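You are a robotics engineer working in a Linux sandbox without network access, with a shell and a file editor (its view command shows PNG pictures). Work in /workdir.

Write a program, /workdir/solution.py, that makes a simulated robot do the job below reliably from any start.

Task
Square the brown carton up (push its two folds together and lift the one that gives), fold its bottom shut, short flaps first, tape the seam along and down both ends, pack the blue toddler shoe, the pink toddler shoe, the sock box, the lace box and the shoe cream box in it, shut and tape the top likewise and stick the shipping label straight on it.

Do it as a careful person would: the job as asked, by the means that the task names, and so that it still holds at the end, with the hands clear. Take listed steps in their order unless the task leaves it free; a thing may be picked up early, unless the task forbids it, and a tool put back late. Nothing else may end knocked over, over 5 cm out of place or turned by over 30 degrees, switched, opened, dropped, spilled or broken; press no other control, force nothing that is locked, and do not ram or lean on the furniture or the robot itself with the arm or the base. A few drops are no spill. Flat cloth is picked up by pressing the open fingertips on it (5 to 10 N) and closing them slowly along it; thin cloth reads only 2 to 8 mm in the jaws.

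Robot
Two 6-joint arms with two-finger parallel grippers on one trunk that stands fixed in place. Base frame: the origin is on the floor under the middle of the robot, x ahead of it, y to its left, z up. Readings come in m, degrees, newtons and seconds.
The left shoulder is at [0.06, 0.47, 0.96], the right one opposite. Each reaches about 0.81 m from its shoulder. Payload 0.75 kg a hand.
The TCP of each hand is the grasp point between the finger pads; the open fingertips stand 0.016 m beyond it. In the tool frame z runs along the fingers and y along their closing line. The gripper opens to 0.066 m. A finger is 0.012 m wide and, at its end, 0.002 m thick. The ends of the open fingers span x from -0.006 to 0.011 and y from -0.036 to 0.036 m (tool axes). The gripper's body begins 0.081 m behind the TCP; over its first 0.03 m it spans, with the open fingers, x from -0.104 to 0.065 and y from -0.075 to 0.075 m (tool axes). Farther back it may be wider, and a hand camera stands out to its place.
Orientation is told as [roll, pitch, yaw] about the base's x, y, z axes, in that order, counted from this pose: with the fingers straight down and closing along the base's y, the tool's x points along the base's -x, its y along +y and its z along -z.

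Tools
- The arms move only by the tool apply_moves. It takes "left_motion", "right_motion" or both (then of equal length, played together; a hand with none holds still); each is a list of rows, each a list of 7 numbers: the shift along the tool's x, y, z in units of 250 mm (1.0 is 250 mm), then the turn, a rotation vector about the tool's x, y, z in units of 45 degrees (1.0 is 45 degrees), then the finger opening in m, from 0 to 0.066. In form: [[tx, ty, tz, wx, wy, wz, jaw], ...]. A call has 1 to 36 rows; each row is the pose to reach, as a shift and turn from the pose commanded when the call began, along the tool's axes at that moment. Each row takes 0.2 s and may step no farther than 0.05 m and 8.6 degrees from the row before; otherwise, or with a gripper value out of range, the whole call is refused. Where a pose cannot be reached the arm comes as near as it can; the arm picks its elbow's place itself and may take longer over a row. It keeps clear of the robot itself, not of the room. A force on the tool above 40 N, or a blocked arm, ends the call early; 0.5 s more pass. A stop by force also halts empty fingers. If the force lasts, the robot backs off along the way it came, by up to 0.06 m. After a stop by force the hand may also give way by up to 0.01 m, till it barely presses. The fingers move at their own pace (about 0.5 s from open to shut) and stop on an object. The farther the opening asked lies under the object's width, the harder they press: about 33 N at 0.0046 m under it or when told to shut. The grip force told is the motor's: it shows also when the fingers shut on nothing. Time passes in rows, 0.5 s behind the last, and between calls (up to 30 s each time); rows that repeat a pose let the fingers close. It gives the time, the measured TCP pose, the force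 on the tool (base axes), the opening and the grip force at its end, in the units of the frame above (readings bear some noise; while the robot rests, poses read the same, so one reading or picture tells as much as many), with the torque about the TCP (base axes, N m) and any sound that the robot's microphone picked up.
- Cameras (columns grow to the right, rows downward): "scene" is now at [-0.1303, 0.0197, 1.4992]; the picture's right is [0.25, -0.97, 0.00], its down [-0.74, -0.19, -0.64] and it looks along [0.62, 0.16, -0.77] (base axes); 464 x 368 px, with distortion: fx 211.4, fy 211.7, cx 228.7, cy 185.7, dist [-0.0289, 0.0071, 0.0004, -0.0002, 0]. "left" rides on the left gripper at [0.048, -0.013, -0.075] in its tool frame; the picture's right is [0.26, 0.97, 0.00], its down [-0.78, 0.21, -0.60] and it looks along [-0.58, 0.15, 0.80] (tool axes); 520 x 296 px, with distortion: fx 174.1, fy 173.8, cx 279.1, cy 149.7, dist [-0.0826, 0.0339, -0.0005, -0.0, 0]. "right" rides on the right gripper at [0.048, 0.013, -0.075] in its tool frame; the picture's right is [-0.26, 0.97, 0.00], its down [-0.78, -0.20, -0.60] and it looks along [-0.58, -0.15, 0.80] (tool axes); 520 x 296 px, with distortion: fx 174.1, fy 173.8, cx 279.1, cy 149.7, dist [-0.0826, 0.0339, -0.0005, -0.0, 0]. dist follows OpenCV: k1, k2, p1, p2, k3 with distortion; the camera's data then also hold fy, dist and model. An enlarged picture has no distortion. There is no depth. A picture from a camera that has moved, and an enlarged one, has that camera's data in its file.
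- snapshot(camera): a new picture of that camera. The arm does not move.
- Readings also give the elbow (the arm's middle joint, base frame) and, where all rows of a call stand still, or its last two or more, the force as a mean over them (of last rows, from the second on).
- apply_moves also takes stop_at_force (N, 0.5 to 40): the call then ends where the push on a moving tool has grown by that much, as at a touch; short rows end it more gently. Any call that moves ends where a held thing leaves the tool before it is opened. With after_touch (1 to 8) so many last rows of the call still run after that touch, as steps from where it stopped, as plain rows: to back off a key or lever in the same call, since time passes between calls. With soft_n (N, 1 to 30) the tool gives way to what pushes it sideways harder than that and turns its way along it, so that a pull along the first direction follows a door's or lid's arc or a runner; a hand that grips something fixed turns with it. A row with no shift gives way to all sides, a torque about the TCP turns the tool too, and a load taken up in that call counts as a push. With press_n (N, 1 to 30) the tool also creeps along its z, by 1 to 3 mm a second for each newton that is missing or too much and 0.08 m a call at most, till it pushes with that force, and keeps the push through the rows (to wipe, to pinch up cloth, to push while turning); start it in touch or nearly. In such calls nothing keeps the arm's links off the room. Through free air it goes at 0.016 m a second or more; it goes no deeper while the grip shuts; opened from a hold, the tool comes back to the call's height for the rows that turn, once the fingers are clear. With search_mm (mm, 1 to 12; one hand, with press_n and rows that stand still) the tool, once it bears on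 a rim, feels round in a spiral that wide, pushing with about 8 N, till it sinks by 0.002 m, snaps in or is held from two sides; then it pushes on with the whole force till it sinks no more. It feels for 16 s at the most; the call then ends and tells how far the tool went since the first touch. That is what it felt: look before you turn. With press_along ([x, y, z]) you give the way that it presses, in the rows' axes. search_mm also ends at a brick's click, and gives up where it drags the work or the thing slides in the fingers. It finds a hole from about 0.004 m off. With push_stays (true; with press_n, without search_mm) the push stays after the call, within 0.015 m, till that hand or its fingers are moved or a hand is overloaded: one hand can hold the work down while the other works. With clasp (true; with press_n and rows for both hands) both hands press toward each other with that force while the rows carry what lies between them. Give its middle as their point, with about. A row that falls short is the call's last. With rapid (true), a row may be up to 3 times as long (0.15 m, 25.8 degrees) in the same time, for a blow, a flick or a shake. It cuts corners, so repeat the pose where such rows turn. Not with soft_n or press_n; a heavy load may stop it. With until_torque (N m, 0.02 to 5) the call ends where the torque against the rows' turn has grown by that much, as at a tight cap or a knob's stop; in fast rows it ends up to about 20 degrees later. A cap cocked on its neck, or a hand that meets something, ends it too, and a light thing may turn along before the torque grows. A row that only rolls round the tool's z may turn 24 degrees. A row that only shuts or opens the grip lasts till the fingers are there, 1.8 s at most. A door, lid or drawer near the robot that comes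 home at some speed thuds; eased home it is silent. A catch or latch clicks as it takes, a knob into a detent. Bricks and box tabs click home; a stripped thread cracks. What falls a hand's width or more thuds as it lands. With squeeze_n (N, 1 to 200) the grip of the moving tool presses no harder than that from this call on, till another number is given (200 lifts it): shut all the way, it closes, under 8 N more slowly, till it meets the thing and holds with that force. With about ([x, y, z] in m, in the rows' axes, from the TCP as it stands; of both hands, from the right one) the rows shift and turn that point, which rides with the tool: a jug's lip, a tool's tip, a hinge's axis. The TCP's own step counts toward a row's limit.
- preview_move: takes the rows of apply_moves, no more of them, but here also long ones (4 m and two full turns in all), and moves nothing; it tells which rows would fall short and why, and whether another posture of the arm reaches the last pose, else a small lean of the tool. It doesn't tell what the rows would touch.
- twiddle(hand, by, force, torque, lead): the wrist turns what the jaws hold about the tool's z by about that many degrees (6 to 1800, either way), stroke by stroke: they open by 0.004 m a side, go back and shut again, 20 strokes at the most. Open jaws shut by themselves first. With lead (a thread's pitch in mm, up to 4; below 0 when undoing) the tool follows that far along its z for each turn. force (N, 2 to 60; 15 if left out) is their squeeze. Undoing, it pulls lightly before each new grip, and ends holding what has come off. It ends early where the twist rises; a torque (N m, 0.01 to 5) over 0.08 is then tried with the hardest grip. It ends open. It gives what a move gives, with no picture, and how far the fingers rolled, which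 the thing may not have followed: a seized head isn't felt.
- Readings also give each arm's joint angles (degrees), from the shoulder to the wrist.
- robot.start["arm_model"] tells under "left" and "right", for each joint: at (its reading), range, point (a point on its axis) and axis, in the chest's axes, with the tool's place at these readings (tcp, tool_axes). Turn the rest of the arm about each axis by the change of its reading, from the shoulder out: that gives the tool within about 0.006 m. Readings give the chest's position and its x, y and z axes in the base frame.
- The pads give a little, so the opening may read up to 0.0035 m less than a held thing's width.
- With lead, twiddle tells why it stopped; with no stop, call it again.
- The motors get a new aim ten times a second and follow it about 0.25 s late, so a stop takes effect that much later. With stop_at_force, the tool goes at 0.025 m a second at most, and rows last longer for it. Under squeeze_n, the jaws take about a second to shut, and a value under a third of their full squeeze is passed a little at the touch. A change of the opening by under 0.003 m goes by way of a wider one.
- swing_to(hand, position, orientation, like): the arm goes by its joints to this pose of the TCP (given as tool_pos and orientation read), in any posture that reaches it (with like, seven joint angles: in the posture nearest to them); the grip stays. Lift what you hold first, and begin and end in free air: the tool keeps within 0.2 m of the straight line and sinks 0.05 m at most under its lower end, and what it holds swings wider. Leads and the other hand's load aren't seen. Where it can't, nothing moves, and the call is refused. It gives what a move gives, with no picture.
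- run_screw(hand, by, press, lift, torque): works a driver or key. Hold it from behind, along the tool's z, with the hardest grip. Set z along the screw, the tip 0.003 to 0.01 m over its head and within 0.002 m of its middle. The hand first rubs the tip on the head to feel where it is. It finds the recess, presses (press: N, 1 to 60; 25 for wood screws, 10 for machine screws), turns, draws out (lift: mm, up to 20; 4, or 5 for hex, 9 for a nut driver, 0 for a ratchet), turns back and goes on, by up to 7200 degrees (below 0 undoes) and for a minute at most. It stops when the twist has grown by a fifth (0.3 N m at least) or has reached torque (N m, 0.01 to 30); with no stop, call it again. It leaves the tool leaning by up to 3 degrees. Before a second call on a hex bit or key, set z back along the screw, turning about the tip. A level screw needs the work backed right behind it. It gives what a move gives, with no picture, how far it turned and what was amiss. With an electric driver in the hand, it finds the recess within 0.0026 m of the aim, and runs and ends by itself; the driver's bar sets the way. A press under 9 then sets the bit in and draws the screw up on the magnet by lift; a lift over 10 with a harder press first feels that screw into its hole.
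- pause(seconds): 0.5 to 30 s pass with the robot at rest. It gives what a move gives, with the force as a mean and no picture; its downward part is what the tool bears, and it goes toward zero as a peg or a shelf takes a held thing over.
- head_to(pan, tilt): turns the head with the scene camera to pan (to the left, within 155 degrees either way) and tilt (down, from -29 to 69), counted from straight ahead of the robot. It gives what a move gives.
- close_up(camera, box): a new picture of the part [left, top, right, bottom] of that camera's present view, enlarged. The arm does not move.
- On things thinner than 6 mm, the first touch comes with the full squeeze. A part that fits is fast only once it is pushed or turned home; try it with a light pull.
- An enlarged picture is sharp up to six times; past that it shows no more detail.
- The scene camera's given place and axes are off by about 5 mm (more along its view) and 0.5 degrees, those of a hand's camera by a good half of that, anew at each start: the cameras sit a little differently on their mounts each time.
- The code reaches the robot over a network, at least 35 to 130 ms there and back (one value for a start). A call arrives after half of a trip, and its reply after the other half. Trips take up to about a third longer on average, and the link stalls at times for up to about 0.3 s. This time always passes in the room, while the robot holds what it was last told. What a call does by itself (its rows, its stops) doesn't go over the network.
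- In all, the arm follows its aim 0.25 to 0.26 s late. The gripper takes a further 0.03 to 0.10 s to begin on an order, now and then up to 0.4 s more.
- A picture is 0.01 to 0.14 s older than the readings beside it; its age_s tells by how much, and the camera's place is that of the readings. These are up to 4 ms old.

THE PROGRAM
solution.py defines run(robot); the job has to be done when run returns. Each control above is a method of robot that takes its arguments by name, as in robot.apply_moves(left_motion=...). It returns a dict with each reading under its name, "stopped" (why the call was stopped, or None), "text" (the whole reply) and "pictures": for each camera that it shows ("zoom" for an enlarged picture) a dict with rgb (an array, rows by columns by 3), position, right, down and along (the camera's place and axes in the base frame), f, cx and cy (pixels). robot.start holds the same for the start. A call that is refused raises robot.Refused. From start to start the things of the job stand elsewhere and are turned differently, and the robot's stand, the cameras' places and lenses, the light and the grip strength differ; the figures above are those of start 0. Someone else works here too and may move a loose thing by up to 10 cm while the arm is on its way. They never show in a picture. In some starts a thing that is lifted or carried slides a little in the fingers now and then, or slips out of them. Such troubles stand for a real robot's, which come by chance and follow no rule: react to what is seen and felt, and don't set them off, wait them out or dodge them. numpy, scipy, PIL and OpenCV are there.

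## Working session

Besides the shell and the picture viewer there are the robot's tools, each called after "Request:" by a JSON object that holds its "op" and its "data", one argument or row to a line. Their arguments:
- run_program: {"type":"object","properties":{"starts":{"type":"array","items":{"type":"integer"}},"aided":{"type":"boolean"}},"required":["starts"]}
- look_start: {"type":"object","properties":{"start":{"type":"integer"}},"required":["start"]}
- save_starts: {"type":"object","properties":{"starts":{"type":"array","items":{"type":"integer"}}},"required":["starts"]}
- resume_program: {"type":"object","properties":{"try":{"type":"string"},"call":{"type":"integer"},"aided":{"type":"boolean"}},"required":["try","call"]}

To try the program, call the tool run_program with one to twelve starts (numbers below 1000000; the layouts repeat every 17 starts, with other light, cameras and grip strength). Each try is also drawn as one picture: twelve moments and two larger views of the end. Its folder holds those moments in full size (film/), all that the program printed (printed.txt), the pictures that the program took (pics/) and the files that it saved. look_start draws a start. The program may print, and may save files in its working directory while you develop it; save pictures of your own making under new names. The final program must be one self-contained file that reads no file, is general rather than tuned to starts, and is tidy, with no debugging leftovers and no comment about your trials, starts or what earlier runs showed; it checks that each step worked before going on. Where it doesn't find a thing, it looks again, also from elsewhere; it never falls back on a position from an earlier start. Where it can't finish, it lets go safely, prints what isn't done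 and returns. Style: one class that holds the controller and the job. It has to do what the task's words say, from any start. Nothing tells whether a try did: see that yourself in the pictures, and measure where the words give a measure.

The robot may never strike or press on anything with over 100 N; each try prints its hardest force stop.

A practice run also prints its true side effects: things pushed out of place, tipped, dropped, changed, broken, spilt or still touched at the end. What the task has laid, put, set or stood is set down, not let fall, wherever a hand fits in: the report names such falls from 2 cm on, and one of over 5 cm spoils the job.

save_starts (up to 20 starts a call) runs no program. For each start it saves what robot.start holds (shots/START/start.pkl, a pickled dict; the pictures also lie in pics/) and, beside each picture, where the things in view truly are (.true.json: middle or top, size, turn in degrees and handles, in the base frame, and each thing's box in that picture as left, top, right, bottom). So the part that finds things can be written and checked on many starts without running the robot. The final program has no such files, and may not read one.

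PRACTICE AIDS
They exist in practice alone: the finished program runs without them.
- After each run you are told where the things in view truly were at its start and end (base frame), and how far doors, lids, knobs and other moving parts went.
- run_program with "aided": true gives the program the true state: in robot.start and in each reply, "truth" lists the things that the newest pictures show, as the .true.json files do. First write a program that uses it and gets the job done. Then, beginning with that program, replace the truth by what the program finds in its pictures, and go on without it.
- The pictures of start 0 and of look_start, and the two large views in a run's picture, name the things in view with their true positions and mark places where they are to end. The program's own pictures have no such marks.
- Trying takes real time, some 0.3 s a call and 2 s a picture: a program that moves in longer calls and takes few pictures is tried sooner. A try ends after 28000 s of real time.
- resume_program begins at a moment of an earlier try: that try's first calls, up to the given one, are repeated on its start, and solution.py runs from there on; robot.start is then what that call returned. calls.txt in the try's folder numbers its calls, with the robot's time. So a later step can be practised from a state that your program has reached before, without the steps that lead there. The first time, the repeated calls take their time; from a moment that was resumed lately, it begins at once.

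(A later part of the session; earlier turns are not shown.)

```bash
cd /workdir && sed -n 1010,1499p base.py
```

```text
        self.move_folds(*[(partway(self.places["flat carton"], goal, t), angle, 7, 0, 0.001) for t in (0.25, 0.5, 0.75, 1)], step=0.012)
        self.places["flat carton"] = goal
        self.note("moved")
        self.move_folds(*[(goal, a, 6) for a in (*np.linspace(angle, 93, 4), 102, 111, 120, 130)], (goal, 137, 7), step=0.012)
        self.note("racked")
        self.call("pause", seconds=15)
        self.move_folds((goal, 125, 2), (goal, 110, 1), (goal, 93), step=0.012)
        self.move_folds((goal, 85, 0, 0.004), (goal, 85, 0, 0.04, 0.03), (goal, 80, 0, 0.07, 0.2), step=0.015)
        self.note("squared")
        demand(self.find_tube()[1] > -13, "the carton is not square")

    def stand_up(self):
        """Pinch the bottom's short flaps and stand the carton on its other end."""
        if self.box:
            return
        fold, rack = self.find_tube()
        start, goal = lying(fold, rack), Place(vec(0.345, 0.03, UPENDED.p[2]), turn(Z, -8))

        def pinch(t, jaw, out=0, up=0):
            place, (c, s) = partway(start, goal, t), cs(90 * t)
            place.p[2] = TABLE + 0.0885 * c + 0.198 * s + up
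            return {h: tip(within(place, 0.045, 0.127 * g + 0.045 * cs(rack)[1], 0.05 + out),
                           place.axes @ aimed(0, 112), jaw) for h, g in SIDE.items()}

        self.swing(**pinch(0, 0.06, 0.05, 0.13))
        self.move(**together([pinch(0, 0.06, 0.05), pinch(0, 0.06)]), step=0.015)
        self.move(**pinch(0, 0))
        self.note("pinch")
        demand(min(map(self.width, HANDS)) > 0.001, "a flap is not in the fingers")
        way = [pinch(t, 0, up=0.02) for t in np.linspace(0, 1, 10)]
        self.carrying = HANDS
        self.move(**together(way[:7]), step=0.02, spin=5)
        self.box = goal
        self.move(**together(way[7:]), step=0.02, spin=5)
        self.move(**pinch(1, 0, up=-0.003), step=0.006)
        self.note("stood")
        self.carrying = ()
        self.move(**pinch(1, 0.05))
        self.move(**pinch(1, 0.05, 0.06))

    def slide(self, goal):
        """Draw the open carton to another place by its upright short flaps."""
        def pinch(place, up, jaw):
            return {h: tip(within(place, 0, 0.131 * g, 0.048 + up), place.axes @ turn(X, -8 * g) @ DOWN, jaw)
                    for h, g in SIDE.items()}

        for _ in range(3):
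            self.park(*HANDS)
            box = self.find_box(0)
            if close(box, goal, 0.015, 4.5):
                return
            self.swing(**pinch(box, 0.07, 0.05))
            for way in ([(box, 0, 0.05)], [(box, 0, 0)], [(partway(box, goal, i / 6), 0.003, 0) for i in range(7)],
                        [(goal, 0, 0.04)], [(goal, 0.07, 0.04)]):
                self.move(**together([pinch(*w) for w in way]), step=0.014)
            self.box = goal
        raise RuntimeError("the carton does not follow the hands")

    def turn_over(self):
        """Clasp the carton by its ends, roll it upright in the air and set it down for packing."""
        if self.box.p[2] < 0.9:
            return
        box = self.find_box(90)
        start, goal = Place(box.p - 0.068 * Z, box.axes), Place(PACKING.p - 0.047 * Z, PACKING.axes)
        aloft = Place(vec(0.365, 0.08, 1.0), UPENDED.axes)

        def clasp(place, roll, pitch, force=0, out=0, up=0):
            right = place.axes @ aimed(90, pitch) @ turn(Z, roll)
            left = place.axes @ aimed(-72, pitch) @ turn(Z, 270 - roll)
            return {"right": Pose(within(place, 0, -0.13 - out, up) - right @ FINGERTIP, right, 0.066, force * place.axes[:, 1]),
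                    "left": Pose(within(place, 0, 0.131 + out, up) - left @ FINGERTIP, left, 0, -force * place.axes[:, 1])}

        ready = clasp(start, 180, 36, 0, 0.04, 0.11)
        self.swing(left=ready["left"])
        self.swing(right=ready["right"], bend=-1)
        self.move(**clasp(start, 180, 36, 0, 0.02))
        self.move(**together([clasp(start, 180, 36), clasp(start, 180, 36, 11)]), step=0.005)
        self.move(**clasp(start, 180, 30, 11, up=0.05), step=0.015)
        self.move(**clasp(aloft, 180, 0, 11), step=0.015)
        self.note(f"apart {np.linalg.norm(self.tip_of('left') - self.tip_of('right')):.3f}")
        demand(np.linalg.norm(self.tip_of("left") - self.tip_of("right")) > 0.235, "the carton is not between the hands")
        self.carrying = HANDS
        self.move(**together([clasp(aloft, r, 0, 11) for r in range(150, -1, -30)]), step=0.015)
        self.box = PACKING
        self.note("rolled")
        self.move(**together([clasp(goal, 0, 30, 11, up=0.05), clasp(goal, 0, 34, 11)]), step=0.012)
        self.note("down")
        self.carrying = ()
        self.move(**together([clasp(goal, 0, 34), clasp(goal, 0, 34, 0, 0.012, 0.03), clasp(goal, 0, 34, 0, 0.05, 0.2)]), step=0.012)

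    # ---- flaps ----

    def on_short_flap(self, box, out, x, angle, reach, force=0, up=0):
        """A point on the flap of the end that faces out, folded by an angle, and the push on it there."""
        c, s = cs(angle)
        normal = c * out + s * Z
        point = 0.127 * out + vec(x, 0, up - 0.0053) + reach * (c * Z - s * out) + 0.003 * normal
        return within(box, *point), -force * box.axes @ normal

    def on_short_flaps(self, box, *fold):
        touches = {h: self.on_short_flap(box, g * Y, 0.009 * (1 - g), *fold) for h, g in SIDE.items()}
        return {h: tip(point, box.axes @ aimed(-90 * SIDE[h], 50) @ turn(Z, -90), 0, push) for h, (point, push) in touches.items()}

    def astride_corner(self, box, roll, *fold):
        """The left hand with one finger on the far short flap and the other outside the left long flap."""
        point, push = self.on_short_flap(box, Y, -0.055, *fold)
        axes = box.axes @ aimed(-92, 33) @ turn(Z, -roll)
        return Pose(point - axes @ (0.004, 0.036, 0.016), axes, 0.066, push + np.clip(roll / 7 - 7, 0, 5) * box.axes[:, 0])

    def on_long_flap(self, hand, x, z, inward=0, down=0):
        g = SIDE[hand]
        return tip(within(self.box, -g * x, 0.066 + 0.008 * g, z), self.box.axes @ aimed(52 - 78 * g, 40), 0,
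                   self.box.axes @ (g * inward, 0, -down))

    def fold_long_flaps(self, *hands):
        def on_flaps(*touch):
            return {h: self.on_long_flap(h, *touch) for h in hands}

        def behind():
            return max(np.linalg.norm(self.measured(h)[0] - self.aim[h].p) for h in hands)

        force = 7 if self.flaps[1] < 20 and hands == ("right",) else 3
        self.swing(**on_flaps(0.125, 0.13))
        self.move(**on_flaps(0.125, 0.072))
        self.move(**together([on_flaps(*w) for w in ((0.09, 0.072), (0.08, 0.07, force), (0.045, 0.06, force, 2))]), step=0.008)
        self.note("level")
        if behind() > 0.015 and force > 3:
            self.move(**on_flaps(0.04, 0.06, 12, 2), step=0.008, hold=2)
        self.move(**together([on_flaps(*w) for w in ((0.03, 0.046, force - 2, 4), (0.025, 0.028, 2, 7), (0.027, 0, 0, 16))]), step=0.008)
        self.note("long")
        demand(behind() < 0.025, "a long flap does not go down")

    def fold_all_flaps(self):
        box = self.box
        arc = ((0, 0.058, 0), (30, 0.058, 2), (60, 0.05, 4), (80, 0.045, 5), (104, 0.04, 6))
        clear = self.on_short_flaps(box, 90, 0.01, 0, 0.12)
        self.swing(**self.on_short_flaps(box, -20, 0.06, 0, 0.06))
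        self.move(**self.on_short_flaps(box, -20, 0.06))
        self.move(**together([self.on_short_flaps(box, *a) for a in arc]), step=0.008)
        self.note("shorts")
        self.move(clear["left"])
        self.swing(left=self.astride_corner(box, 35, 30, 0.03, 0, 0.09))
        self.move(self.astride_corner(box, 35, 30, 0.03))
        self.move([self.astride_corner(box, 35, *a) for a in ((55, 0.03, 2), (80, 0.029, 6), (100, 0.028, 17))], step=0.008)
        self.note("astride")
        self.move([self.astride_corner(box, roll, 100, 0.028, 20) for roll in (50, 65, 80, 95, 108)])
        self.note("rolled")
        self.move(right=clear["right"])
        box = self.find_box((95, 0, 90, 50))
        self.fold_long_flaps("right")
        self.move([self.astride_corner(box, roll, 90, *w) for roll, *w in ((85, 0.028, 4), (65, 0.028, 0, 0.006), (65, -0.05, 0, 0.04))],
                  step=0.012)
        self.move(self.shifted("left", 0.09 * Z))
        self.note("out")
        self.find_box((90, 90, 90, 30))
        self.fold_long_flaps("left")

    def shut(self):
        """Fold the flaps that are not yet down, the short ones first, and leave the right hand astride the seam."""
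        self.park(*HANDS)
        self.find_box(0, (50, 0, 50, 0), (80, 35, 80, 35), 90)
        if self.flaps[1::2].min() > 20:
            self.fold_long_flaps(*HANDS)
        elif self.flaps[[0, 2, 3]].min() > 35:
            self.fold_long_flaps("left")
            self.fold_long_flaps("right")
        else:
            self.fold_all_flaps()
        level = self.aim["right"].axes
        rolled = level @ turn(Z, 14)
        self.move(right=[*[self.shifted("right", jaw / 2 * rolled[:, 1], axes=rolled, jaw=jaw, push=-9 * Z) for jaw in np.linspace(0, 0.066, 9)],
                         self.shifted("right", 0.033 * level[:, 1], push=-9 * Z, jaw=0.066),
                         self.shifted("right", 0.033 * level[:, 1], push=-21 * Z, jaw=0.066)])
        self.move([self.on_long_flap("left", x, z) for x, z in ((0.035, 0.02), (0.1, 0.12))])
        self.note("held")

    # ---- tape ----

    def gun_tilted(self, gun, angle, back, up=0, borne=0.7):
        """The left hand's pose with the gun's handle raised by an angle over its nose on the bench."""
        axes, (c, s) = gun.axes @ turn(Y, angle), cs(angle)
        grip = within(gun, *GUN_GRIP) + (0.2 * s + 0.019 * (c - 1) + up) * Z - back * gun.axes[:, 0]
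        tool = axes @ self.held.axes.T
        return Pose(grip + axes @ (GUN_ROLLER - GUN_GRIP) - tool @ self.held.p, tool, 0, borne * GUN_WEIGHT)

    def gun_at(self, y, z, lean, push=(0, 0), x=0, yaw=0, cant=14):
        """The left hand's pose that puts the roller there, with the gun leaning along the seam.

        The gun is canted so that a push on the roller's rim runs through the fingers and does not swivel it."""
        gun = self.box.axes @ turn(Z, yaw) @ turn(X, -lean) @ turn(Y, -cant) @ np.column_stack([-Z, -Y, -X])
        axes = gun @ self.held.axes.T
        push = self.box.axes @ (0, *push)
        return eased("left", Pose(within(self.box, x, y, z) - axes @ self.held.p, axes, 0, push + GUN_WEIGHT,
                                  np.cross(axes @ self.held.p, push + 1.5 * Z)), self.held.p)

    def roller(self):
        """Where the roller has got to, in the carton's axes."""
        return (within(Place(*self.measured("left")), *self.held.p) - self.box.p) @ self.box.axes

    def find_roller(self):
        """Look how the gun sits in the fingers."""
        self.settle("left")
        p, axes = self.measured("left")
        pivot, last = p + axes @ within(self.held, *GUN_GRIP - GUN_ROLLER), axes @ self.held.axes
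        view = self.look(pivot - last @ GUN_GRIP, 0.42)

        def model(x):
            turned = last @ Rot.from_rotvec(x[3:] / 2, degrees=True).as_matrix()
            return GUN, Place(pivot + last @ x[:3] / 1000 - turned @ GUN_GRIP, turned)

        x = fit(view, model, [vec(0, 0, 0, 0, a, 0) for a in (-30, 0, 30)], vec(2, 20, 6, 2, 0.3, 2))
        demand(convincing(view, *model(x)), "the tape gun is not in the fingers")
        gun = model(x * (1, 0, 1, 0, 1, 0))[1]
        self.held = Place(axes.T @ (within(gun, *GUN_ROLLER) - p), axes.T @ gun.axes)

    def grip_gun(self, slant):
        def over(gun, up):
            return Pose(within(gun, *GUN_GRIP) + up * Z, gun.axes @ slant, 0.054)

        def go_to(gun):
            self.swing(left=over(gun, 0.22))
            self.move(over(gun, 0.05))

        gun = self.approach("left", "tape gun", go_to)
        self.move(over(gun, 0), step=0.01)
        self.grip("left", 0)
        demand(0.018 < self.width("left") < 0.027, "the tape gun's handle is not in the fingers")
        self.gun_home, self.places["tape gun"] = self.gun_home or gun, gun
        return gun

    def slide_gun(self, goal):
        """Draw the gun over the bench to a place, unless it lies there."""
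        for _ in range(3):
            self.park("left")
            gun = self.find("tape gun")
            if close(gun, goal, 0.025, 7):
                return
            gun = self.grip_gun(DOWN)
            places = [partway(gun, goal, t) for t in (0.33, 0.67, 1)]
            self.move([Pose(within(place, *GUN_GRIP), place.axes @ DOWN) for place in places], step=0.012, spin=4)
            self.places["tape gun"] = goal
            self.grip("left", 0.054)
            self.move(self.shifted("left", 0.15 * Z))
        raise RuntimeError("the tape gun does not follow the hand")

    def fetch_gun(self):
        """Take the gun backhanded; for that its nose has to point well to the left of the arm."""
        spot = np.maximum(self.gun_spot.p, 0.42 * X)
        x, y, _ = spot - SHOULDER["left"]
        self.slide_gun(Place(spot, turn(Z, np.degrees(np.arctan2(y, x)) + 22)))
        gun = self.grip_gun(GUN_SLANT)
        self.held = Place(GUN_SLANT.T @ (GUN_ROLLER - GUN_GRIP), GUN_SLANT.T)
        way = ((15, 0.01), (30, 0.02), (45, 0.03), (58, 0.04), (70, 0.047), (70, 0.047, 0.05))
        self.move([self.gun_tilted(gun, *w) for w in way], step=0.015)

    def lay_gun_down(self):
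        """Set the nose on the bench and lower the handle, swivelling the gun back to how it was gripped."""
        gun = self.places["tape gun"]
        self.move(self.shifted("left", max(0, 0.07 - self.roller()[2]) * Z, push=GUN_WEIGHT, twist=0 * X))
        self.roll(GUN_ROUND[0], step=0.025)
        self.find_roller()
        self.move(self.gun_tilted(gun, 70, 0.047, 0.05, 1))
        way = [self.gun_tilted(gun, *w) for w in ((62, 0.03, 0.02), (62, 0.03, 0.004), (50, 0.07, 0.004), (38, 0.1, 0.004), (25, 0.1, 0.004))]
        self.held = Place(GUN_SLANT.T @ self.held.axes.T @ self.held.p, GUN_SLANT.T)
        self.move(way + [self.gun_tilted(gun, 12, 0, 0.004), self.gun_tilted(gun, 0, 0, 0, 0)], step=0.015)
        self.grip("left", 0.054)
        self.held = None
        self.move(left=self.shifted("left", 0.25 * Z))

    def roll(self, *way, step=0.007):
        """Take the roller along a way; tell what was heard."""
        before = len(self.heard)
        self.move([self.gun_at(*w) for w in way], step=step, spin=4 if step < 0.01 else 6)
        return self.heard[before:]

    def tape_near_end(self):
        """Roll up the near end and over its edge, harder or farther to a side till tape is heard to unroll all the way."""
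        def up_to(z, push, out=0):
            heard = self.roll((-0.141 - out, z, -9, (push, 0), x, -7, 3), step=0.025 if out else 0.007)
            self.note_push(push)
            return "rip" in heard

        for push, x in ((7.5, -0.006), (9, -0.006), (9, 0.006), (9, -0.018), (11, -0.006)):
            self.roll(GUN_ROUND[0], (0.165, 0.035, 28), step=0.025)
            self.find_roller()
            self.roll(*GUN_ROUND, step=0.025)
            up_to(0.04, 0, 0.024)
            up_to(-0.051, 0, 0.013)
            if up_to(-0.048, push) | up_to(-0.03, push) and up_to(-0.011, push) | up_to(0.007, push):
                edge = ((-0.138, 0.04, 0), (-0.112, 0.036, 0), (-0.112, 0.024, 0), (-0.112, 0.016, 8.5), (-0.112, 0.036, 0))
                if "snap" not in self.roll(*[(y, z, -15, (0, -force), x + 0.002) for y, z, force in edge]):
                    self.heard = ""
                    return x + 0.002
            else:
                up_to(self.roller()[2], 0, 0.015)
            up_to(0.04, 0, 0.024)
            self.roll(*GUN_ROUND[::-1], step=0.025)
            self.find_box(90)
        raise RuntimeError("the tape does not stick")

    def press_on(self, way, push, x):
        """Roll through (y, z, lean), again a little to either side where no tape unrolls; tell where the seam was found."""
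        def landing(point):
            return (*point + 2 * back, (0, 0), x), (*point + back, (0, 0), x), (*point, push, x)

        back = np.r_[-0.008 * unit(push), 0]
        self.roll(*landing(way[0]))
        for last, point in zip(way, way[1:]):
            demand("snap" not in self.heard, "the tape has parted")
            heard = self.roll((*point, push, x))
            for aside in (0.012, -0.024, 0.034):
                if "rip" not in heard:
                    self.note(f"seek {x:.3f}", self.box)
                    self.roll(landing(point)[0], landing(last)[0])
                    x += aside
                    heard = self.roll(*landing(last), (*point, 1.15 * vec(*push), x))
            demand("rip" in heard, "the tape has left the seam")
        self.note("end", self.box)
        return x

    def lay_strip(self):
        """Tape up the near end, along the seam and down the far end, and cut the tape off there."""
        self.roll(GUN_ROUND[0], step=0.025)
        self.find_box(90)
        x = self.press_on([vec(-0.099, 0.016, -15), vec(-0.072, 0.016, -18)], (0, -8.5), self.tape_near_end())
        aside = tip(within(self.box, 0.062, 0, 0.02), self.box.axes @ aimed(140, 40), 0)
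        self.move(right=[self.shifted("right", 0.02 * Z, push=0 * Z), aside, aside._replace(p=aside.p - 0.02 * Z, push=-19 * Z)])
        x = self.press_on(np.linspace((-0.074, 0.016, 0), (0.12, 0.016, 22), 6), (0, -8.5), x)
        self.roll((0.128, 0.028, 22, (0, 0), x), (0.163, 0.025, 25))
        self.find_roller()
        self.roll((0.165, 0.015, 60), (0.162, -0.005, 88), step=0.012)
        x = self.press_on([vec(0.144, -0.013, 91), vec(0.144, -0.052, 91)], (-5.5, 0), 0.005)
        self.roll((0.144, -0.05, 45, (-4.5, 0), x), (0.146, -0.047, 30, (-4.5, 0), x), step=0.012)
        self.roll((0.17, -0.045, 30), (0.18, 0.07, 25), step=0.025)
        demand("snap" in self.heard, "the tape is not cut off")

    def check_strip(self):
        """Look at the seam from above, and at both ends from the hands."""
        self.park(*HANDS)
        box = self.find_box(90)
        marks = [redness(self.look(box.p, 0.4), box, block([0], np.linspace(-0.11, 0.11, 12), [0]))]
        self.swing(**{h: tip(within(box, 0, 0.22 * g, 0.03), box.axes @ aimed(-90 * g, 68), 0.066) for h, g in SIDE.items()})
        for hand, g in SIDE.items():
            view = self.look(within(box, 0, 0.128 * g, -0.04), 0.2, hand)
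            marks.append(redness(view, box, block([0], [0.128 * g], [-0.02, -0.03, -0.04])))
        self.park(*HANDS)
        self.note(f"strip {[(100 * m).round() for m in marks]}")
        demand(np.concatenate(marks).min() > 0.05, "the strip of tape has a gap")

    def seal(self):
        if not self.strip_laid:
            self.shut()
            self.fetch_gun()
            self.lay_strip()
            self.strip_laid = True
            self.move(right=self.shifted("right", 0.1 * Z, push=0 * Z))
            self.lay_gun_down()
        self.strip_laid = False
        self.check_strip()

    # ---- label ----

    def draw_aside(self):
        """Press on the taped carton and draw it away from the label's feeder."""
        def on_top(place, up, force=0):
            return tip(place.p + up * Z, place.axes @ aimed(90, 55), 0.066, -force * Z)

        for _ in range(3):
            self.park(*HANDS)
            box = self.find_box(90)
            if close(box, LABELLING, 0.025, 15):
                return
            self.swing(right=on_top(box, 0.08))
            self.move(right=[on_top(box, 0.004), on_top(box, 0.004, 14), on_top(LABELLING, 0.004, 14), on_top(LABELLING, 0.06)],
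                      step=0.012)
            self.box = LABELLING
        raise RuntimeError("the carton does not follow the hand")

    def label_spot(self):
        """The label's place: along the middle of the nearer long flap."""
        return Place(within(self.box, -0.0435, 0, 0), self.box.axes @ turn(Z, -90))

    def dab(self, label, x, y, up, force=0):
        return tip(within(label, x, y, up), self.box.axes @ aimed(100, 50), 0, -force * Z)

    def stick_label(self):
        """Pinch the label's free end, peel it off, lay its far end on the carton and hold that down while letting go."""
        def pinch(place, x, z, pitch, jaw=0):
            return tip(within(place, x, 0, z), place.axes @ aimed(0, pitch) @ turn(Z, -90), jaw)

        def go_to(label):
            self.swing(left=pinch(label, -0.08, 0.14, 10, 0.03), bend=-1)
            self.move(pinch(label, -0.08, 0, 30, 0.03))

        def in_hand(x):
            return drooping(14, 19 + x[3]), nudged(Place(spot.p + 0.075 * Z, spot.axes), x)

        self.find("label")
        self.find_box(90)
        label, spot = self.approach("left", "label", go_to), self.label_spot()
        self.move(pinch(label, -0.044, 0.002, 30, 0.03), step=0.008)
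        self.grip("left", 0)
        self.move([pinch(label, -0.06, 0.02, 30), pinch(label, -0.1, 0.05, 25), pinch(label, -0.14, 0.15, 10)], step=0.01)
        self.move([pinch(spot, -0.15, 0.12, 10), pinch(spot, -0.045, 0.1, 10), pinch(spot, -0.044, 0.072, 14)])
        self.settle("left")
        view = self.look(spot.p + 0.05 * Z, 0.3)
        off = fit(view, in_hand, [np.zeros(4)])
        self.note_label(view, spot, in_hand(off)[1])
        demand(convincing(view, *in_hand(off), 0.3), "the label is not in the fingers")
        over = nudged(spot, off.clip(-3, 3) - off)
        self.move([pinch(over, -0.044, 0.07, 14), pinch(over, -0.042, 0.03, 28), pinch(over, -0.042, 0.015, 35)], step=0.008)
        self.swing(right=self.dab(spot, 0.035, 0, 0.1))
        self.move(right=[self.dab(spot, 0.035, 0, 0.01), self.dab(spot, 0.035, 0, 0.004, 8)], step=0.012)
        self.grip("left", 0.014)
        self.move([pinch(over, -0.08, 0.018, 35, 0.014), pinch(over, -0.14, 0.08, 35, 0.014)], step=0.008)
        self.move(right=self.dab(spot, 0.035, 0, 0.04))

    def press_label(self):
        """Dab the label down all over, since rubbing would drag the carton along."""
        self.park("left")
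        spot = self.label_spot()
        self.swing(right=self.dab(spot, 0.045, 0, 0.05))
        for y, x in product((0, -0.026, 0.026), (0.045, 0.015, -0.015, -0.045)):
            self.move(right=[self.dab(spot, x, y, *touch) for touch in ((0.025,), (0.004,), (0.004, 8))], step=0.012)
            self.move(right=self.dab(spot, x, y, 0.025))
        self.park("right")
        view = self.look(spot.p, 0.3)
        seen = follow(view, LABEL, spot)
        self.note_label(view, spot, seen)
        demand(convincing(view, LABEL, seen, 0.3) and close(seen, spot, 0.03, 10), "the label does not lie straight on the top")

    # ---- the job ----

    def let_go(self):
        """After a mishap, set down what the hands hold and take them out of the way."""
        def lower():
            room = min(lowest(h, self.joints(h)) for h in self.carrying) - TABLE
            self.move(**{h: self.shifted(h, -room * Z) for h in self.carrying}, stop_at_force=20)

        def release(up):
            self.move(**{h: self.shifted(h, up * Z, jaw=min(0.066, self.width(h) + 0.015), push=0 * X) for h in free})

        if self.width("left") < 0.015:
            self.held = None
        free = HANDS[1:] if self.held else HANDS
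        laden = len(self.carrying) == 2 or self.carrying and self.width("right") > 0.015
        actions = [lower] * bool(laden) + [lambda: release(0), lambda: release(0.13), lambda: self.park(*free)]
        for action in actions + [self.lay_gun_down] * bool(self.held) + [lambda: self.park(*HANDS)]:
            with suppress(RuntimeError, self.robot.Refused):
                action()
        self.carrying = ()

    def steps(self):
        """What is to be done, in order: (words, method, arguments)."""
        return [("check the cameras and arms", self.calibrate),
                ("make room on the bench", self.make_room),
                ("square the carton up", self.square_up),
                ("stand it on end", self.stand_up),
                ("set it ready for taping", self.slide, UPENDED),
                ("shut and tape its bottom", self.seal),
                ("turn it upright", self.turn_over),
                ("set it ready for packing", self.slide, PACKING),
                *[(f"pack the {name}", self.pack, name, roll) for name, roll in zip(GOODS, (22, -22, -30, 4, 30))],
                ("set the carton ready for taping", self.slide, CLOSING),
                ("shut and tape its top", self.seal),
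                ("put the tape gun back", lambda: self.slide_gun(self.gun_home)),
                ("draw the carton aside", self.draw_aside),
                ("stick the label on", self.stick_label),
                ("press the label down", self.press_label)]

    def attempt(self, words, method, *arguments):
        """Try a step a few times; tell whether it worked."""
        for _ in range(4):
            try:
                method(*arguments)
                return True
            except (RuntimeError, self.robot.Refused) as trouble:
                print(f"Could not {words}: {trouble}")
                self.let_go()
        return False

    def run(self):
        steps = self.steps()
        while steps and self.attempt(*steps[0]):
            del steps[0]
        print("Not done: " + ", ".join(step[0] for step in steps) if steps else "The carton is packed, taped and labelled.")


def run(robot):
    Packer(robot).run()
```

```bash
cd /workdir && grep -n "class \|^def " dev.py && sed -n '/^class Dry:/,/^def job/p' dev.py | head -120
```

```text
6:class DevMix:
57:class Dev(DevMix,Packer): pass
58:def states(run):
64:class Dry:
66:    class Refused(Exception): pass
88:def true_carton(T):
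107:def _tc(s,tag=''):
113:def both(L): return {h:[o[h] for o in L] for h in L[0]}
114:def state_at(run,call):
119:def rundir(run): return glob.glob('/workdir/runs/%03d*'%run)[0] if isinstance(run,int) else '/workdir/runs/'+run
120:def dry(run,call): return Dry(int(rundir(run).split('start')[1])%17,state_at(run,call)[2])
121:def _see(b,t,p=1,C=vec(0.38,0.08,0.92),size=0.6):
125:def true_gun(T):
131:def _tg(b,tag='',guess=None):
138:def _gunkit(b,c,A):
153:def _cal14(b):
159:def loadview(f,mount=np.zeros(6)):
162:def ortho(v,c,R,w,h,k=2000):
165:def grid(im,k=2000,d=0.02):
172:def save(im): cv2.imwrite('/workdir/pics/a.png',np.ascontiguousarray(im[...,::-1]))
174:def fmt(x): return ' '.join(str(x).replace('. ',' ').replace('.]',']').split()).replace('[ ','[')
175:class TruthMix:
195:class Stub:
212:class Aided(Stub,TruthMix,DevMix,Packer): pass
214:def guarded(f):
221:def views(run):
228:def paint(v): return np.array([PAL[k] for k in KINDS],np.uint8)[v.kinds]
229:def overlay(v,parts,P,im=None):
233:def sheet(ims,cols,w):
238:def tplace(T,name):
244:def ps(P): return fmt(f"{(P.p[:2]*1000).round()} {heading(P):.0f}")
245:class Log(TruthMix,DevMix,Packer):
287:class DryJob(Log):
307:def job(robot,first=0,last=99,AT=None,extra=None,retry=False,before=None):
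class Dry:
    dry=1
    class Refused(Exception): pass
    def __init__(s,start=14,reading=None):
        s.start=pickle.load(open(f'/workdir/shots/{start}/start.pkl','rb')); s.start.update(reading or {}); s.start={k:v for k,v in s.start.items() if k!='heard' and 'reach' not in k}; s.start['stopped']=None; s.r=dict(s.start)
    ymax=0
    def put(s,h,p,R,q):
        if h=='left': s.ymax=max(s.ymax,0.5+0.3*np.sin(np.radians(-q[1]))*np.sin(np.radians(q[0])),(p+HAND@R.T)[:,1].max(),forward(h,q)[2][4][0][1]+0.04)
        s.r=dict(s.r); s.r[h+'_tool_pos']=list(p); s.r[h+'_orientation']=Rot.from_matrix(R@DOWN).as_euler('xyz',degrees=True); s.r[h+'_joint angles']=np.insert(q,2,0)
    def swing_to(s,hand,position,orientation,like):
        p,R=vec(*position),Rot.from_euler('xyz',orientation,degrees=True).as_matrix()@DOWN; s.put(hand,p,R,nearest(hand,p,R,np.delete(like,2))); return s.r
    def apply_moves(s,**k):
        for h in HANDS:
            if h+'_motion' in k:
                p0=np.array(s.r[h+'_tool_pos']); R0=Rot.from_euler('xyz',s.r[h+'_orientation'],degrees=True).as_matrix()@DOWN; q=np.delete(s.r[h+'_joint angles'],2)
                for w in np.array(k[h+'_motion']):
                    p=p0+R0@w[:3]*0.25; R=R0@Rot.from_rotvec(w[3:6]*45,degrees=True).as_matrix(); q=nearest(h,p,R,q)
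                s.put(h,p,R,q); s.r[h+'_gripper_width']=w[6]
                if os.environ.get('Q'): print('  q',h[0],q.astype(int))
        return s.r
    def pause(s,**k): return s.r
    def head_to(s,**k): return dict(s.r,pictures=s.start['pictures'])
    def snapshot(s,camera): return {'pictures':s.start['pictures']}
    def close_up(s,camera,box): return {'pictures':{'zoom':s.start['pictures'][camera]}}
def true_carton(T):
    """middle, axes (length toward the left wall, front->back, bottom->top), rack angle"""
    g=lambda n:T.get('brown carton '+n)
    W={w:g(w+' wall') for w in ('left','right','back') if g(w+' wall')}
    phi=[180-t['now'] if w=='back' else t['now'] for w,t in W.items()]
    phi=phi[0] if phi else 90.
    c,s=cs(phi); d=vec(-c,s,0); n=vec(s,c,0)
    A=[];B=[]
    loc={'left':0.125*X,'right':-0.125*X,'back':0.085*d,'front':-0.085*d}; out={'left':n,'right':-n,'back':Y,'front':-Y}
    for w,t in W.items(): A.append(loc[w]+0.00175*out[w]);B.append(t['centre'])
    for w in loc:
        for e,sg in (('bottom',-1),('top',1)):
            t=g(f'{w} {e} flap')
            if t:
                a=loc[w]+0.00175*out[w]+sg*Z*(0.052 if w in('left','right') else 0.0555); ax=np.cross(sg*Z,-out[w])
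                for k in (-0.08,0.08): A.append(a+k*ax); B.append(vec(*t['pivot'])+k*vec(*t['axis']))
    A=np.array(A);B=np.array(B)
    R=Rot.align_vectors(B-B.mean(0),A-A.mean(0))[0].as_matrix(); p=B.mean(0)-R@A.mean(0)
    return p,R,phi,np.abs(A@R.T+p-B).max()
def _tc(s,tag=''):
    try:
        p,R,phi,e=true_carton(s.truth)
        s.tru(f"{tag} c{p} yaw{np.degrees(np.arctan2(-R[0,0],R[1,0])):.0f} ax{np.round(R[:,2],2)}",()); return p,R
    except Exception as e: print('no truth'); return vec(0.36,0.1,0.88),np.column_stack([Y,X,-Z])
DevMix.tc=_tc
def both(L): return {h:[o[h] for o in L] for h in L[0]}
def state_at(run,call):
    if os.path.exists(rundir(run)+'/state2.pkl'): return [s for s in states(run) if s[0]==call][-1]
    L=[l.split() for l in open(rundir(run)+'/calls.txt')]
    later=sum(int(l[0])>call and l[3] not in('snapshot','close_up') for l in L)-(L[-1][3]=='head_to')
    return states(run)[-1-later+('092' in rundir(run))]
def rundir(run): return glob.glob('/workdir/runs/%03d*'%run)[0] if isinstance(run,int) else '/workdir/runs/'+run
def dry(run,call): return Dry(int(rundir(run).split('start')[1])%17,state_at(run,call)[2])
def _see(b,t,p=1,C=vec(0.38,0.08,0.92),size=0.6):
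    if p: b.at(C,size)
    b.rep(); c,R=b.tc(t); return c,turn(Z,np.degrees(np.arctan2(-R[0,0],R[1,0])))
DevMix.see=_see
def true_gun(T):
    t=T['red tape gun']; c=vec(*t['centre']); d=vec(*t['handles'][0])-c; best=[]
    def res(x):
        R=Rot.from_rotvec(x).as_matrix()
        return np.r_[(R@vec(-0.0933,-0.017,0)-d)*1000,np.degrees(np.arccos(np.clip(R[2,2],-1,1)))-t['tilt'],(np.abs(R[2])@t['size']-np.ptp(t['foot_top_z']))*500]
    return c,res
def _tg(b,tag='',guess=None):
    if 'red tape gun' not in b.truth or isinstance(b.robot,Dry): return
    c,res=true_gun(b.truth); p,T=b.measured('left')
    r=least_squares(res,Rot.from_matrix(T@b.held[1]).as_rotvec()); R=Rot.from_rotvec(r.x).as_matrix(); P=c+R@vec(0.141,-0.05,0)
    print(' '.join(f"[{b.n}] {tag} roller{P} u{R[:,0].round(2)} w{R[:,2].round(2)} inhand{(T.T@(P-p)*1000).round()} {Rot.from_matrix(DOWN.T@T.T@R).as_rotvec(degrees=True).round()} fit{r.cost:.0f}".split()))
    return T.T@(P-p),T.T@R
DevMix.tg=_tg
def _gunkit(b,c,A):
    top=c+0.0573*Z
    def gun(y,z,lean=0,F=(0,0),x=0):
        T=A@turn(X,-lean)@np.column_stack([-Z,-Y,-X])@b.held[1].T
        return Pose(top+A@vec(x,y,z)-T@b.held[0],T,0,3.5*Z+A@vec(0,*F),np.cross(T@b.held[0],A@vec(0,*F)+1.5*Z))
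    def see(t,y=-0.12,z=-0.01,p=1,size=0.22):
        if p: b.at(top+A@vec(0,y,z),size)
        if isinstance(b.robot,Dry) or 'red tape gun' not in b.truth: return b.held
        cc,R,phi,_=true_carton(b.truth); g,res=true_gun(b.truth); p,T=b.measured('left'); B=turn(Z,np.degrees(np.arctan2(-R[0,0],R[1,0])))
        W=Rot.from_rotvec(least_squares(res,Rot.from_matrix(T@b.held[1]).as_rotvec()).x).as_matrix(); P=g+W@vec(0.141,-0.05,0); u=B.T@W[:,0]
        fl=[t['now'] for n,t in b.truth.items() if 'flap' in n and ('front' in n or 'back' in n) and t['now']>20]
        print(' '.join(f"[{b.n}] {t} roller{(B.T@(P-cc-0.0573*Z)*1000).round()} lean{np.degrees(np.arctan2(-u[1],-u[2])):.0f} side{np.degrees(np.arcsin(u[0])):.0f} inhand{(T.T@(P-p)*1000).round()} e{(A.T@(p-b.aim['left'].p)*1000).round()} F{(A.T@b.force('left')).round()} M{(A.T@b.reading['left_wrist_torque']).round(1)} w{b.width('left')} box{(A.T@(cc-c)*1000).round()} {fl}".replace('. ',' ').replace('.]',']').split()))
        return T.T@(P-p),T.T@W
    return gun,see
DevMix.gunkit=_gunkit
def _cal14(b):
    b.offset={'left':vec(-1.6,-0.4,0.3,3.5,3.2,0),'right':vec(0.5,0,-0.1,0.5,0.8,0)}
    for h in HANDS:
        q=nearest(h,*b.aim[h][:2],b.joints(h)); p,R,_=forward(h,q+b.offset[h]); b.aim[h]=b.aim[h]._replace(p=p,axes=R)
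DevMix.cal14=_cal14
M14=vec(5,5.5,-5.2,-0.4,-0.6,-0.5)
def loadview(f,mount=np.zeros(6)):
    d=json.load(open(f[:-4]+'.json')); ax=Rot.from_matrix(np.column_stack([d[k] for k in ('right','down','along')])).as_matrix()
    return remounted(View(cv2.imread(f)[...,::-1].copy(),vec(*d['position']),ax,d['f'],vec(d['cx'],d['cy'])),mount)
def ortho(v,c,R,w,h,k=2000):
    g=np.stack(np.meshgrid(np.arange(-w/2,w/2,1/k),np.arange(h/2,-h/2,-1/k)),-1)
    return cv2.remap(v.rgb,project(v,c+g@R[:,:2].T).astype('f'),None,1)
def grid(im,k=2000,d=0.02):
    h,w=im.shape[:2]; im=im.copy()
    for i in range(-20,21):
        col=(0,255,0) if i==0 else (0,160,255); x=int(w/2+i*d*k); y=int(h/2+i*d*k)
        if 0<=x<w: im[::4,x]=col
        if 0<=y<h: im[y,::4]=col
    return im
def save(im): cv2.imwrite('/workdir/pics/a.png',np.ascontiguousarray(im[...,::-1]))

def fmt(x): return ' '.join(str(x).replace('. ',' ').replace('.]',']').split()).replace('[ ','[')
class TruthMix:
    def tbox(b):
        if any('flap' in n for n in b.truth): b.lastc=true_carton(b.truth)
        c,R,phi,_=b.lastc; y=R[:,0]*np.sign(R[1,0]+R[0,0]); return Place(c+0.0573*Z,turn(Z,np.degrees(np.arctan2(-y[0],y[1])))),R,phi
    def tgun(b):
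        g,res=true_gun(b.truth); p,T=b.measured('left')
        W=Rot.from_rotvec(least_squares(res,Rot.from_matrix(T@b.held[1]).as_rotvec()).x).as_matrix(); return g+W@GUN_ROLLER,W
    def note(b,tag,box=None):
        if isinstance(b.robot,Dry): print(' ',tag,b.joints('left').astype(int),b.joints('right').astype(int)); return
```

```bash
cd /workdir && sed -n 6,57p dev.py && sed -n 175,194p dev.py && sed -n 214,323p dev.py
```

```text
class DevMix:
    n=0; truth={}; seen={}
    def __init__(s,robot):
        s.extra=('scene' not in robot.start.get('pictures',{}))+('left_tool_pos' not in robot.start)
        if 'scene' not in robot.start.get('pictures',{}): robot.start.setdefault('pictures',{}).update(robot.snapshot(camera='scene')['pictures'])
        if 'left_tool_pos' not in robot.start: robot.start.update({k:v for k,v in robot.pause(seconds=0.5).items() if k!='pictures'})
        super().__init__(robot)
    def call(s,name,**k):
        s.dump(); r=super().call(name,**k); s.n+=1
        if r.get('truth'): s.truth={t['name']:t for t in r['truth']}; s.seen={**s.seen,**s.truth}
        if r.get('stopped'): print('STOP',s.n,r['stopped'][:90])
        for k,v in r.items():
            if 'hear' in k and set(str(v))<=set('rip, '): print('r'*str(v).count('rip'),end=' ')
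            elif 'reach' in k or 'sound' in k or 'hear' in k: print('!!',s.n,k[:10],str(v)[:110])
        return r
    def force(s,h): return np.array(s.reading[h+'_wrist_force'])
    def dump(s):
        if getattr(s.robot,'dry',0)!=1:
            with open('state2.pkl','ab') as f: pickle.dump((s.n,{k:v for k,v in s.__dict__.items() if k not in('robot','reading','sc','scene','extra')},{k:v for k,v in s.reading.items() if k not in('pictures','text')}),f)
    def look(s,point,width,*a):
        v=super().look(point,width,*a)
        if getattr(s.robot,'dry',0)!=1:
            with open('views.pkl','ab') as f: pickle.dump(dict(n=s.n,who=sys._getframe(1).f_code.co_name,view=tuple(v),truth=s.truth,q={h:s.joints(h) for h in HANDS},held=tuple(s.held or ()),box=tuple(s.box or ()),point=point),f)
        return v
    def restore(s,run,call):
        s.__dict__.update(state_at(run,call)[1]); s.n=call+s.extra; s.aim={h:Pose(*a) for h,a in s.aim.items()}
    def rep(s,tag='',hs=HANDS):
        o=f"[{s.n}] {tag}"
        for h in hs:
            p,R=s.measured(h)
            o+=f" {h[0]}{p} e{np.round((p-s.aim[h][0])*1e3).astype(int)} F{np.round(s.force(h)).astype(int)} w{s.width(h)}"
        print(' '.join(o.split()))
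    def tru(s,tag='',names=('brown carton','brown carton inside')):
        T=s.truth; o=[]
        for n,t in sorted(T.items()):
            if 'now' in t and abs(t['now'])>0.6: o.append(''.join(w[0] for w in n.split()[2:])+f"={t['now']:.0f}")
        for n in names:
            if n in T: o.append(f"{n.split()[-1]}{T[n].get('centre',T[n].get('top'))} y{T[n]['yaw']:.0f} t{T[n].get('tilt','')}")
        print(f'[{s.n}]',tag,' '.join(o))
    def snap(s,cam='scene'): return s.call('snapshot',camera=cam)['pictures'][cam]
    def at(s,P,size,cam='scene'):
        P=np.asarray(P,float)
        if cam=='scene':
            if not hasattr(s,'sc'): s.sc=s.snap()
            pic=s.sc; W,H=464,368
        else:
            p,R=s.measured(cam); g=SIDE[cam]
            pic=dict(position=p+R@vec(0.048,-0.013*g,-0.075),right=R@vec(0.26*g,0.97,0),down=R@vec(-0.78,0.21*g,-0.6),along=R@vec(-0.58,0.15*g,0.8),f=174.1,cx=279.1,cy=149.7); W,H=520,296
        u,v=proj(pic,P); w=min(size/2/np.linalg.norm(P-pic['position'])*pic['f'],W/2-1); h=w*H/W
        u=np.clip(u,w,W-w); v=np.clip(v,h,H-h)
        return s.call('close_up',camera=cam,box=[int(b) for b in (u-w,v-h,u+w,v+h)])['pictures']['zoom']
class Dev(DevMix,Packer): pass
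class TruthMix:
    def tbox(b):
        if any('flap' in n for n in b.truth): b.lastc=true_carton(b.truth)
        c,R,phi,_=b.lastc; y=R[:,0]*np.sign(R[1,0]+R[0,0]); return Place(c+0.0573*Z,turn(Z,np.degrees(np.arctan2(-y[0],y[1])))),R,phi
    def tgun(b):
        g,res=true_gun(b.truth); p,T=b.measured('left')
        W=Rot.from_rotvec(least_squares(res,Rot.from_matrix(T@b.held[1]).as_rotvec()).x).as_matrix(); return g+W@GUN_ROLLER,W
    def note(b,tag,box=None):
        if isinstance(b.robot,Dry): print(' ',tag,b.joints('left').astype(int),b.joints('right').astype(int)); return
        b.at(vec(0.38,0.1,0.88),0.6); o=f'[{b.n}] {tag}'
        try:
            B,R,phi=b.tbox(); t=f" box{(B.p*1000).round()} {heading(B):.0f} tilt{np.degrees(np.arccos(abs(R[2,2]))):.0f} rack{phi:.0f} "
            e='top' if R[2,2]>0 else 'bottom'; t+=' '.join(f"{w[0]}{b.truth[n]['now']:.0f}" for w in ('left','right','front','back') if (n:=f'brown carton {w} {e} flap') in b.truth)
            o+=t*(t!=getattr(b,'lastt','')); b.lastt=t
        except Exception: B=Place(0*X,np.eye(3))
        for h in HANDS[:1 if box else 2]: o+=f" {h[0].upper()} e{(B.axes.T@(b.measured(h)[0]-b.aim[h].p)*1000).round()} F{(B.axes.T@b.force(h)).round()} w{b.width(h)*1000:.0f}"
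        if box and 'red tape gun' in b.truth:
            P,W=b.tgun(); u=B.axes.T@W[:,0]; p,T=b.measured('left')
            o+=f" roller{(B.axes.T@(P-B.p)*1000).round()} lean{np.degrees(np.arctan2(-u[1],-u[2])):.0f} side{np.degrees(np.arcsin(u[0])):.0f} inhand{(T.T@(P-p)*1000).round()} M{(B.axes.T@b.reading['left_wrist_torque'])[0]:.2f} w{b.width('left')*1000:.1f}"
        print(fmt(o))
def guarded(f):
    def g(robot):
        try: f(robot)
        except Exception as e:
            import traceback; print('ERR',repr(e)[:300],[f'{x.name}:{x.lineno}' for x in traceback.extract_tb(e.__traceback__)][1:])
    return g

def views(run):
    o=[]
    with open(rundir(run)+'/views.pkl','rb') as f:
        try:
            while True: o.append(pickle.load(f)); o[-1]['view']=View(*o[-1]['view'])
        except EOFError: return o
PAL=dict(other=(0,255,255),bench=(150,150,150),white=(255,255,255),dark=(0,0,0),violet=(90,0,160),blue=(80,160,255),pink=(255,150,200),brown=(150,110,50),tape=(255,170,0),red=(255,0,0),orange=(255,90,0),yellow=(255,255,0),green=(0,200,0),hidden=(0,70,70),grey=(80,80,80))
def paint(v): return np.array([PAL[k] for k in KINDS],np.uint8)[v.kinds]
def overlay(v,parts,P,im=None):
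    im=(v.rgb if im is None else im).copy()
    for p in parts: cv2.polylines(im,[cv2.convexHull((16*project(v,P.p+p.corners@P.axes.T)).astype(np.int32))],True,(0,255,0),1,cv2.LINE_AA,4)
    return im
def sheet(ims,cols,w):
    ims=[cv2.resize(i,(w,int(w*.8)),interpolation=cv2.INTER_AREA) for i in ims]; ims+=[ims[0]*0]*(-len(ims)%cols)
    save(np.vstack([np.hstack(ims[i:i+cols]) for i in range(0,len(ims),cols)]))

TN={'blue shoe':'blue toddler shoe','pink shoe':'pink toddler shoe','label':'shipping label','tape gun':'red tape gun','flat carton':'brown carton inside'}
def tplace(T,name):
    t=T.get(TN.get(name,name))
    if not t: return None
    A=turn(Z,t['yaw']+90*(name.endswith('box') or name in('label','flat carton')))
    c=vec(*t['top'])+A@vec(0.05,0.126,0) if 'carton' in name else vec(*t['centre'])
    return Place(vec(*c[:2],THINGS[name].height),A)
def ps(P): return fmt(f"{(P.p[:2]*1000).round()} {heading(P):.0f}")
class Log(TruthMix,DevMix,Packer):
    """real perception; prints how it compares with the truth (aided runs)"""
    def note(b,tag,*a):
        if tag not in b.quiet: super().note(tag,*a)
    quiet=('shorts','astride','pinch','stood','out','right','left')
    def note_push(b,push):
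        if not push: return
        b.snap()
        if 'red tape gun' not in b.truth: return print(push,end='; ')
        B=b.tbox()[0]; P,W=b.tgun(); W=B.axes.T@W; u=W[:,0]; p,T=b.measured('left')
        print(fmt(f"{push}{(B.axes.T@(P-B.p)*1000).round()}t{np.degrees(np.arcsin(W[1,2])):.0f} h{(T.T@(P-p)*1000).round()[:2]}M{-B.axes[:,0]@b.reading['left_wrist_torque']:.2f};"),end=' ')
    def note_glance(b,name,view,place):
        l=b.places[name]; print(' glance',fmt(((place.p-l.p)[:2]*1000).round()),round(angle_between(place.axes,l.axes)),fmt(np.round(likeness(view,THINGS[name].parts,place),2)))
    def find(b,name):
        P=super().find(name); T=tplace(b.truth,name)
        if T and (np.linalg.norm(P.p-T.p)>0.012 or abs((heading(P)-heading(T)+90)%180-90)>6): print(f'[{b.n}] OFF',name,ps(P),'true',ps(T))
        return P
    def pick(b,name):
        print(f'[{b.n}] pick',name,ps(b.places[name]),fmt('%.0f %s'%b.best_hold(name,b.places[name]))); return super().pick(name)
    def free_place(b,*a): P=super().free_place(*a); print(' to',ps(P)); return P
    def find_tube(b): P,r=super().find_tube(); print(' tube',ps(P),round(r)); return P,r
    def note_goods(b):
        b.at(b.box.p,0.4); B=b.tbox()[0]
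        print(fmt(' goods '+' '.join(f"{n[:4]}{(B.axes.T@(vec(*t['centre'])-B.p)*1000).round()} t{t.get('tilt',0)}" for n in GOODS if n not in b.places and (t:=b.truth.get(TN.get(n,n))))))
    def note_label(b,view,want,seen):
        t=b.truth.get('shipping label'); B=b.tbox()[0] if t else None
        print(fmt(f" label off{(want.axes.T@(seen.p-want.p)*1000).round()} {heading(seen)-heading(want):.0f} {np.round(likeness(view,LABEL,seen),2)}"+(f" true{(B.axes.T@(vec(*t['centre'])-B.p)*1000).round()} {(t['yaw']-heading(B)+45)%90-45:.0f} t{t.get('tilt')}" if t else '')))
    def attempt(b,words,method,*a):
        def m(*a):
            try: method(*a)
            except Exception as e:
                import traceback; print(f'[{b.n}] FAIL',[f'{x.name}:{x.lineno}' for x in traceback.extract_tb(e.__traceback__)][1:-1]); b.note('fail'); raise
        return super().attempt(words,m,*a)
    def find_box(b,*f):
        P=super().find_box(*f); o=''
        if any('flap' in n for n in b.truth): o=ps(b.tbox()[0])
        if o: T=b.tbox()[0]; print(fmt(f" berr{(T.axes.T@(P.p-T.p)*1000)[:2].round()}{heading(P)-heading(T):+.0f}"+(f' {b.flaps.round()}' if len(f)>1 else '')),end=' ')
        return P
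    def find_roller(b):
        super().find_roller(); o=''
        if 'red tape gun' in b.truth: P,W=b.tgun(); p,T=b.measured('left'); o=f"{(T.T@(P-p)*1000).round()} {angle_between(W,T@b.held.axes):.0f}"
        print(fmt(f' held {(b.held.p*1000).round()} true {o}'))
class DryJob(Log):
    def calibrate(b): b.park(*HANDS)
    def look(b,*a): return None
    def approach(b,h,name,go): go(b.places[name]); return b.places[name]
    def width(b,h): return 0.022
    def tip_of(b,h): return b.aim[h].p+0.016*b.aim[h].axes[:,2]
    def note(b,*a):
        if os.environ.get('Q'): super().note(*a)
    def find(b,name):
        if name not in b.places: b.places[name]=tplace(b.T,name)
        return b.places[name]
    def find_tube(b): b.k=getattr(b,'k',-1)+1; return b.places['flat carton'],(-88,-6)[min(b.k,1)]
    def find_box(b,*f): b.flaps=np.zeros(4); return b.box
    def find_roller(b): b.held=Place(vec(.141,.032,.131),turn(Y,-5)@GUN_SLANT.T)
    def note_goods(b): pass
    def note_label(b,*a): pass
    def note_push(b,*a): pass
    def roll(b,*a,**k): super().roll(*a,**k); b.heard+='snap'; return 'rip'
    def free_place(b,*a):
        b.look=lambda *a:b.room; P=super().free_place(*a); del b.look; return P
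def job(robot,first=0,last=99,AT=None,extra=None,retry=False,before=None):
    import contextlib,traceback
    b=Log(robot); err=None
    if AT: b.restore(*AT)
    if before: before(b)
    for h in HANDS: robot.start['pictures'].setdefault(h,dict(rgb=np.zeros((296,520,3))))
    with open('log.txt','w',buffering=1) as o, contextlib.redirect_stdout(o):
        try:
            for i,(w,f,*a) in list(enumerate(b.steps()))[first:last+1]:
                print(f'== {i} @{b.n}')
                if not retry: f(*a)
                elif not b.attempt(w,f,*a): raise RuntimeError(f'step {i}')
            if extra: extra(b)
        except Exception as e: err=f"ERR {repr(e)[:200]} {[f'{x.name}:{x.lineno}' for x in traceback.extract_tb(e.__traceback__)][1:]}"; print(err)
    b.dump(); print((err or 'END')[:60],b.n)
rd=lambda f:cv2.imread(f)[...,::-1].copy()
zooms=lambda r:sorted(glob.glob(rundir(r)+'/pics/*zoom.png'),key=lambda f:int(os.path.basename(f).split('_')[0]))
```

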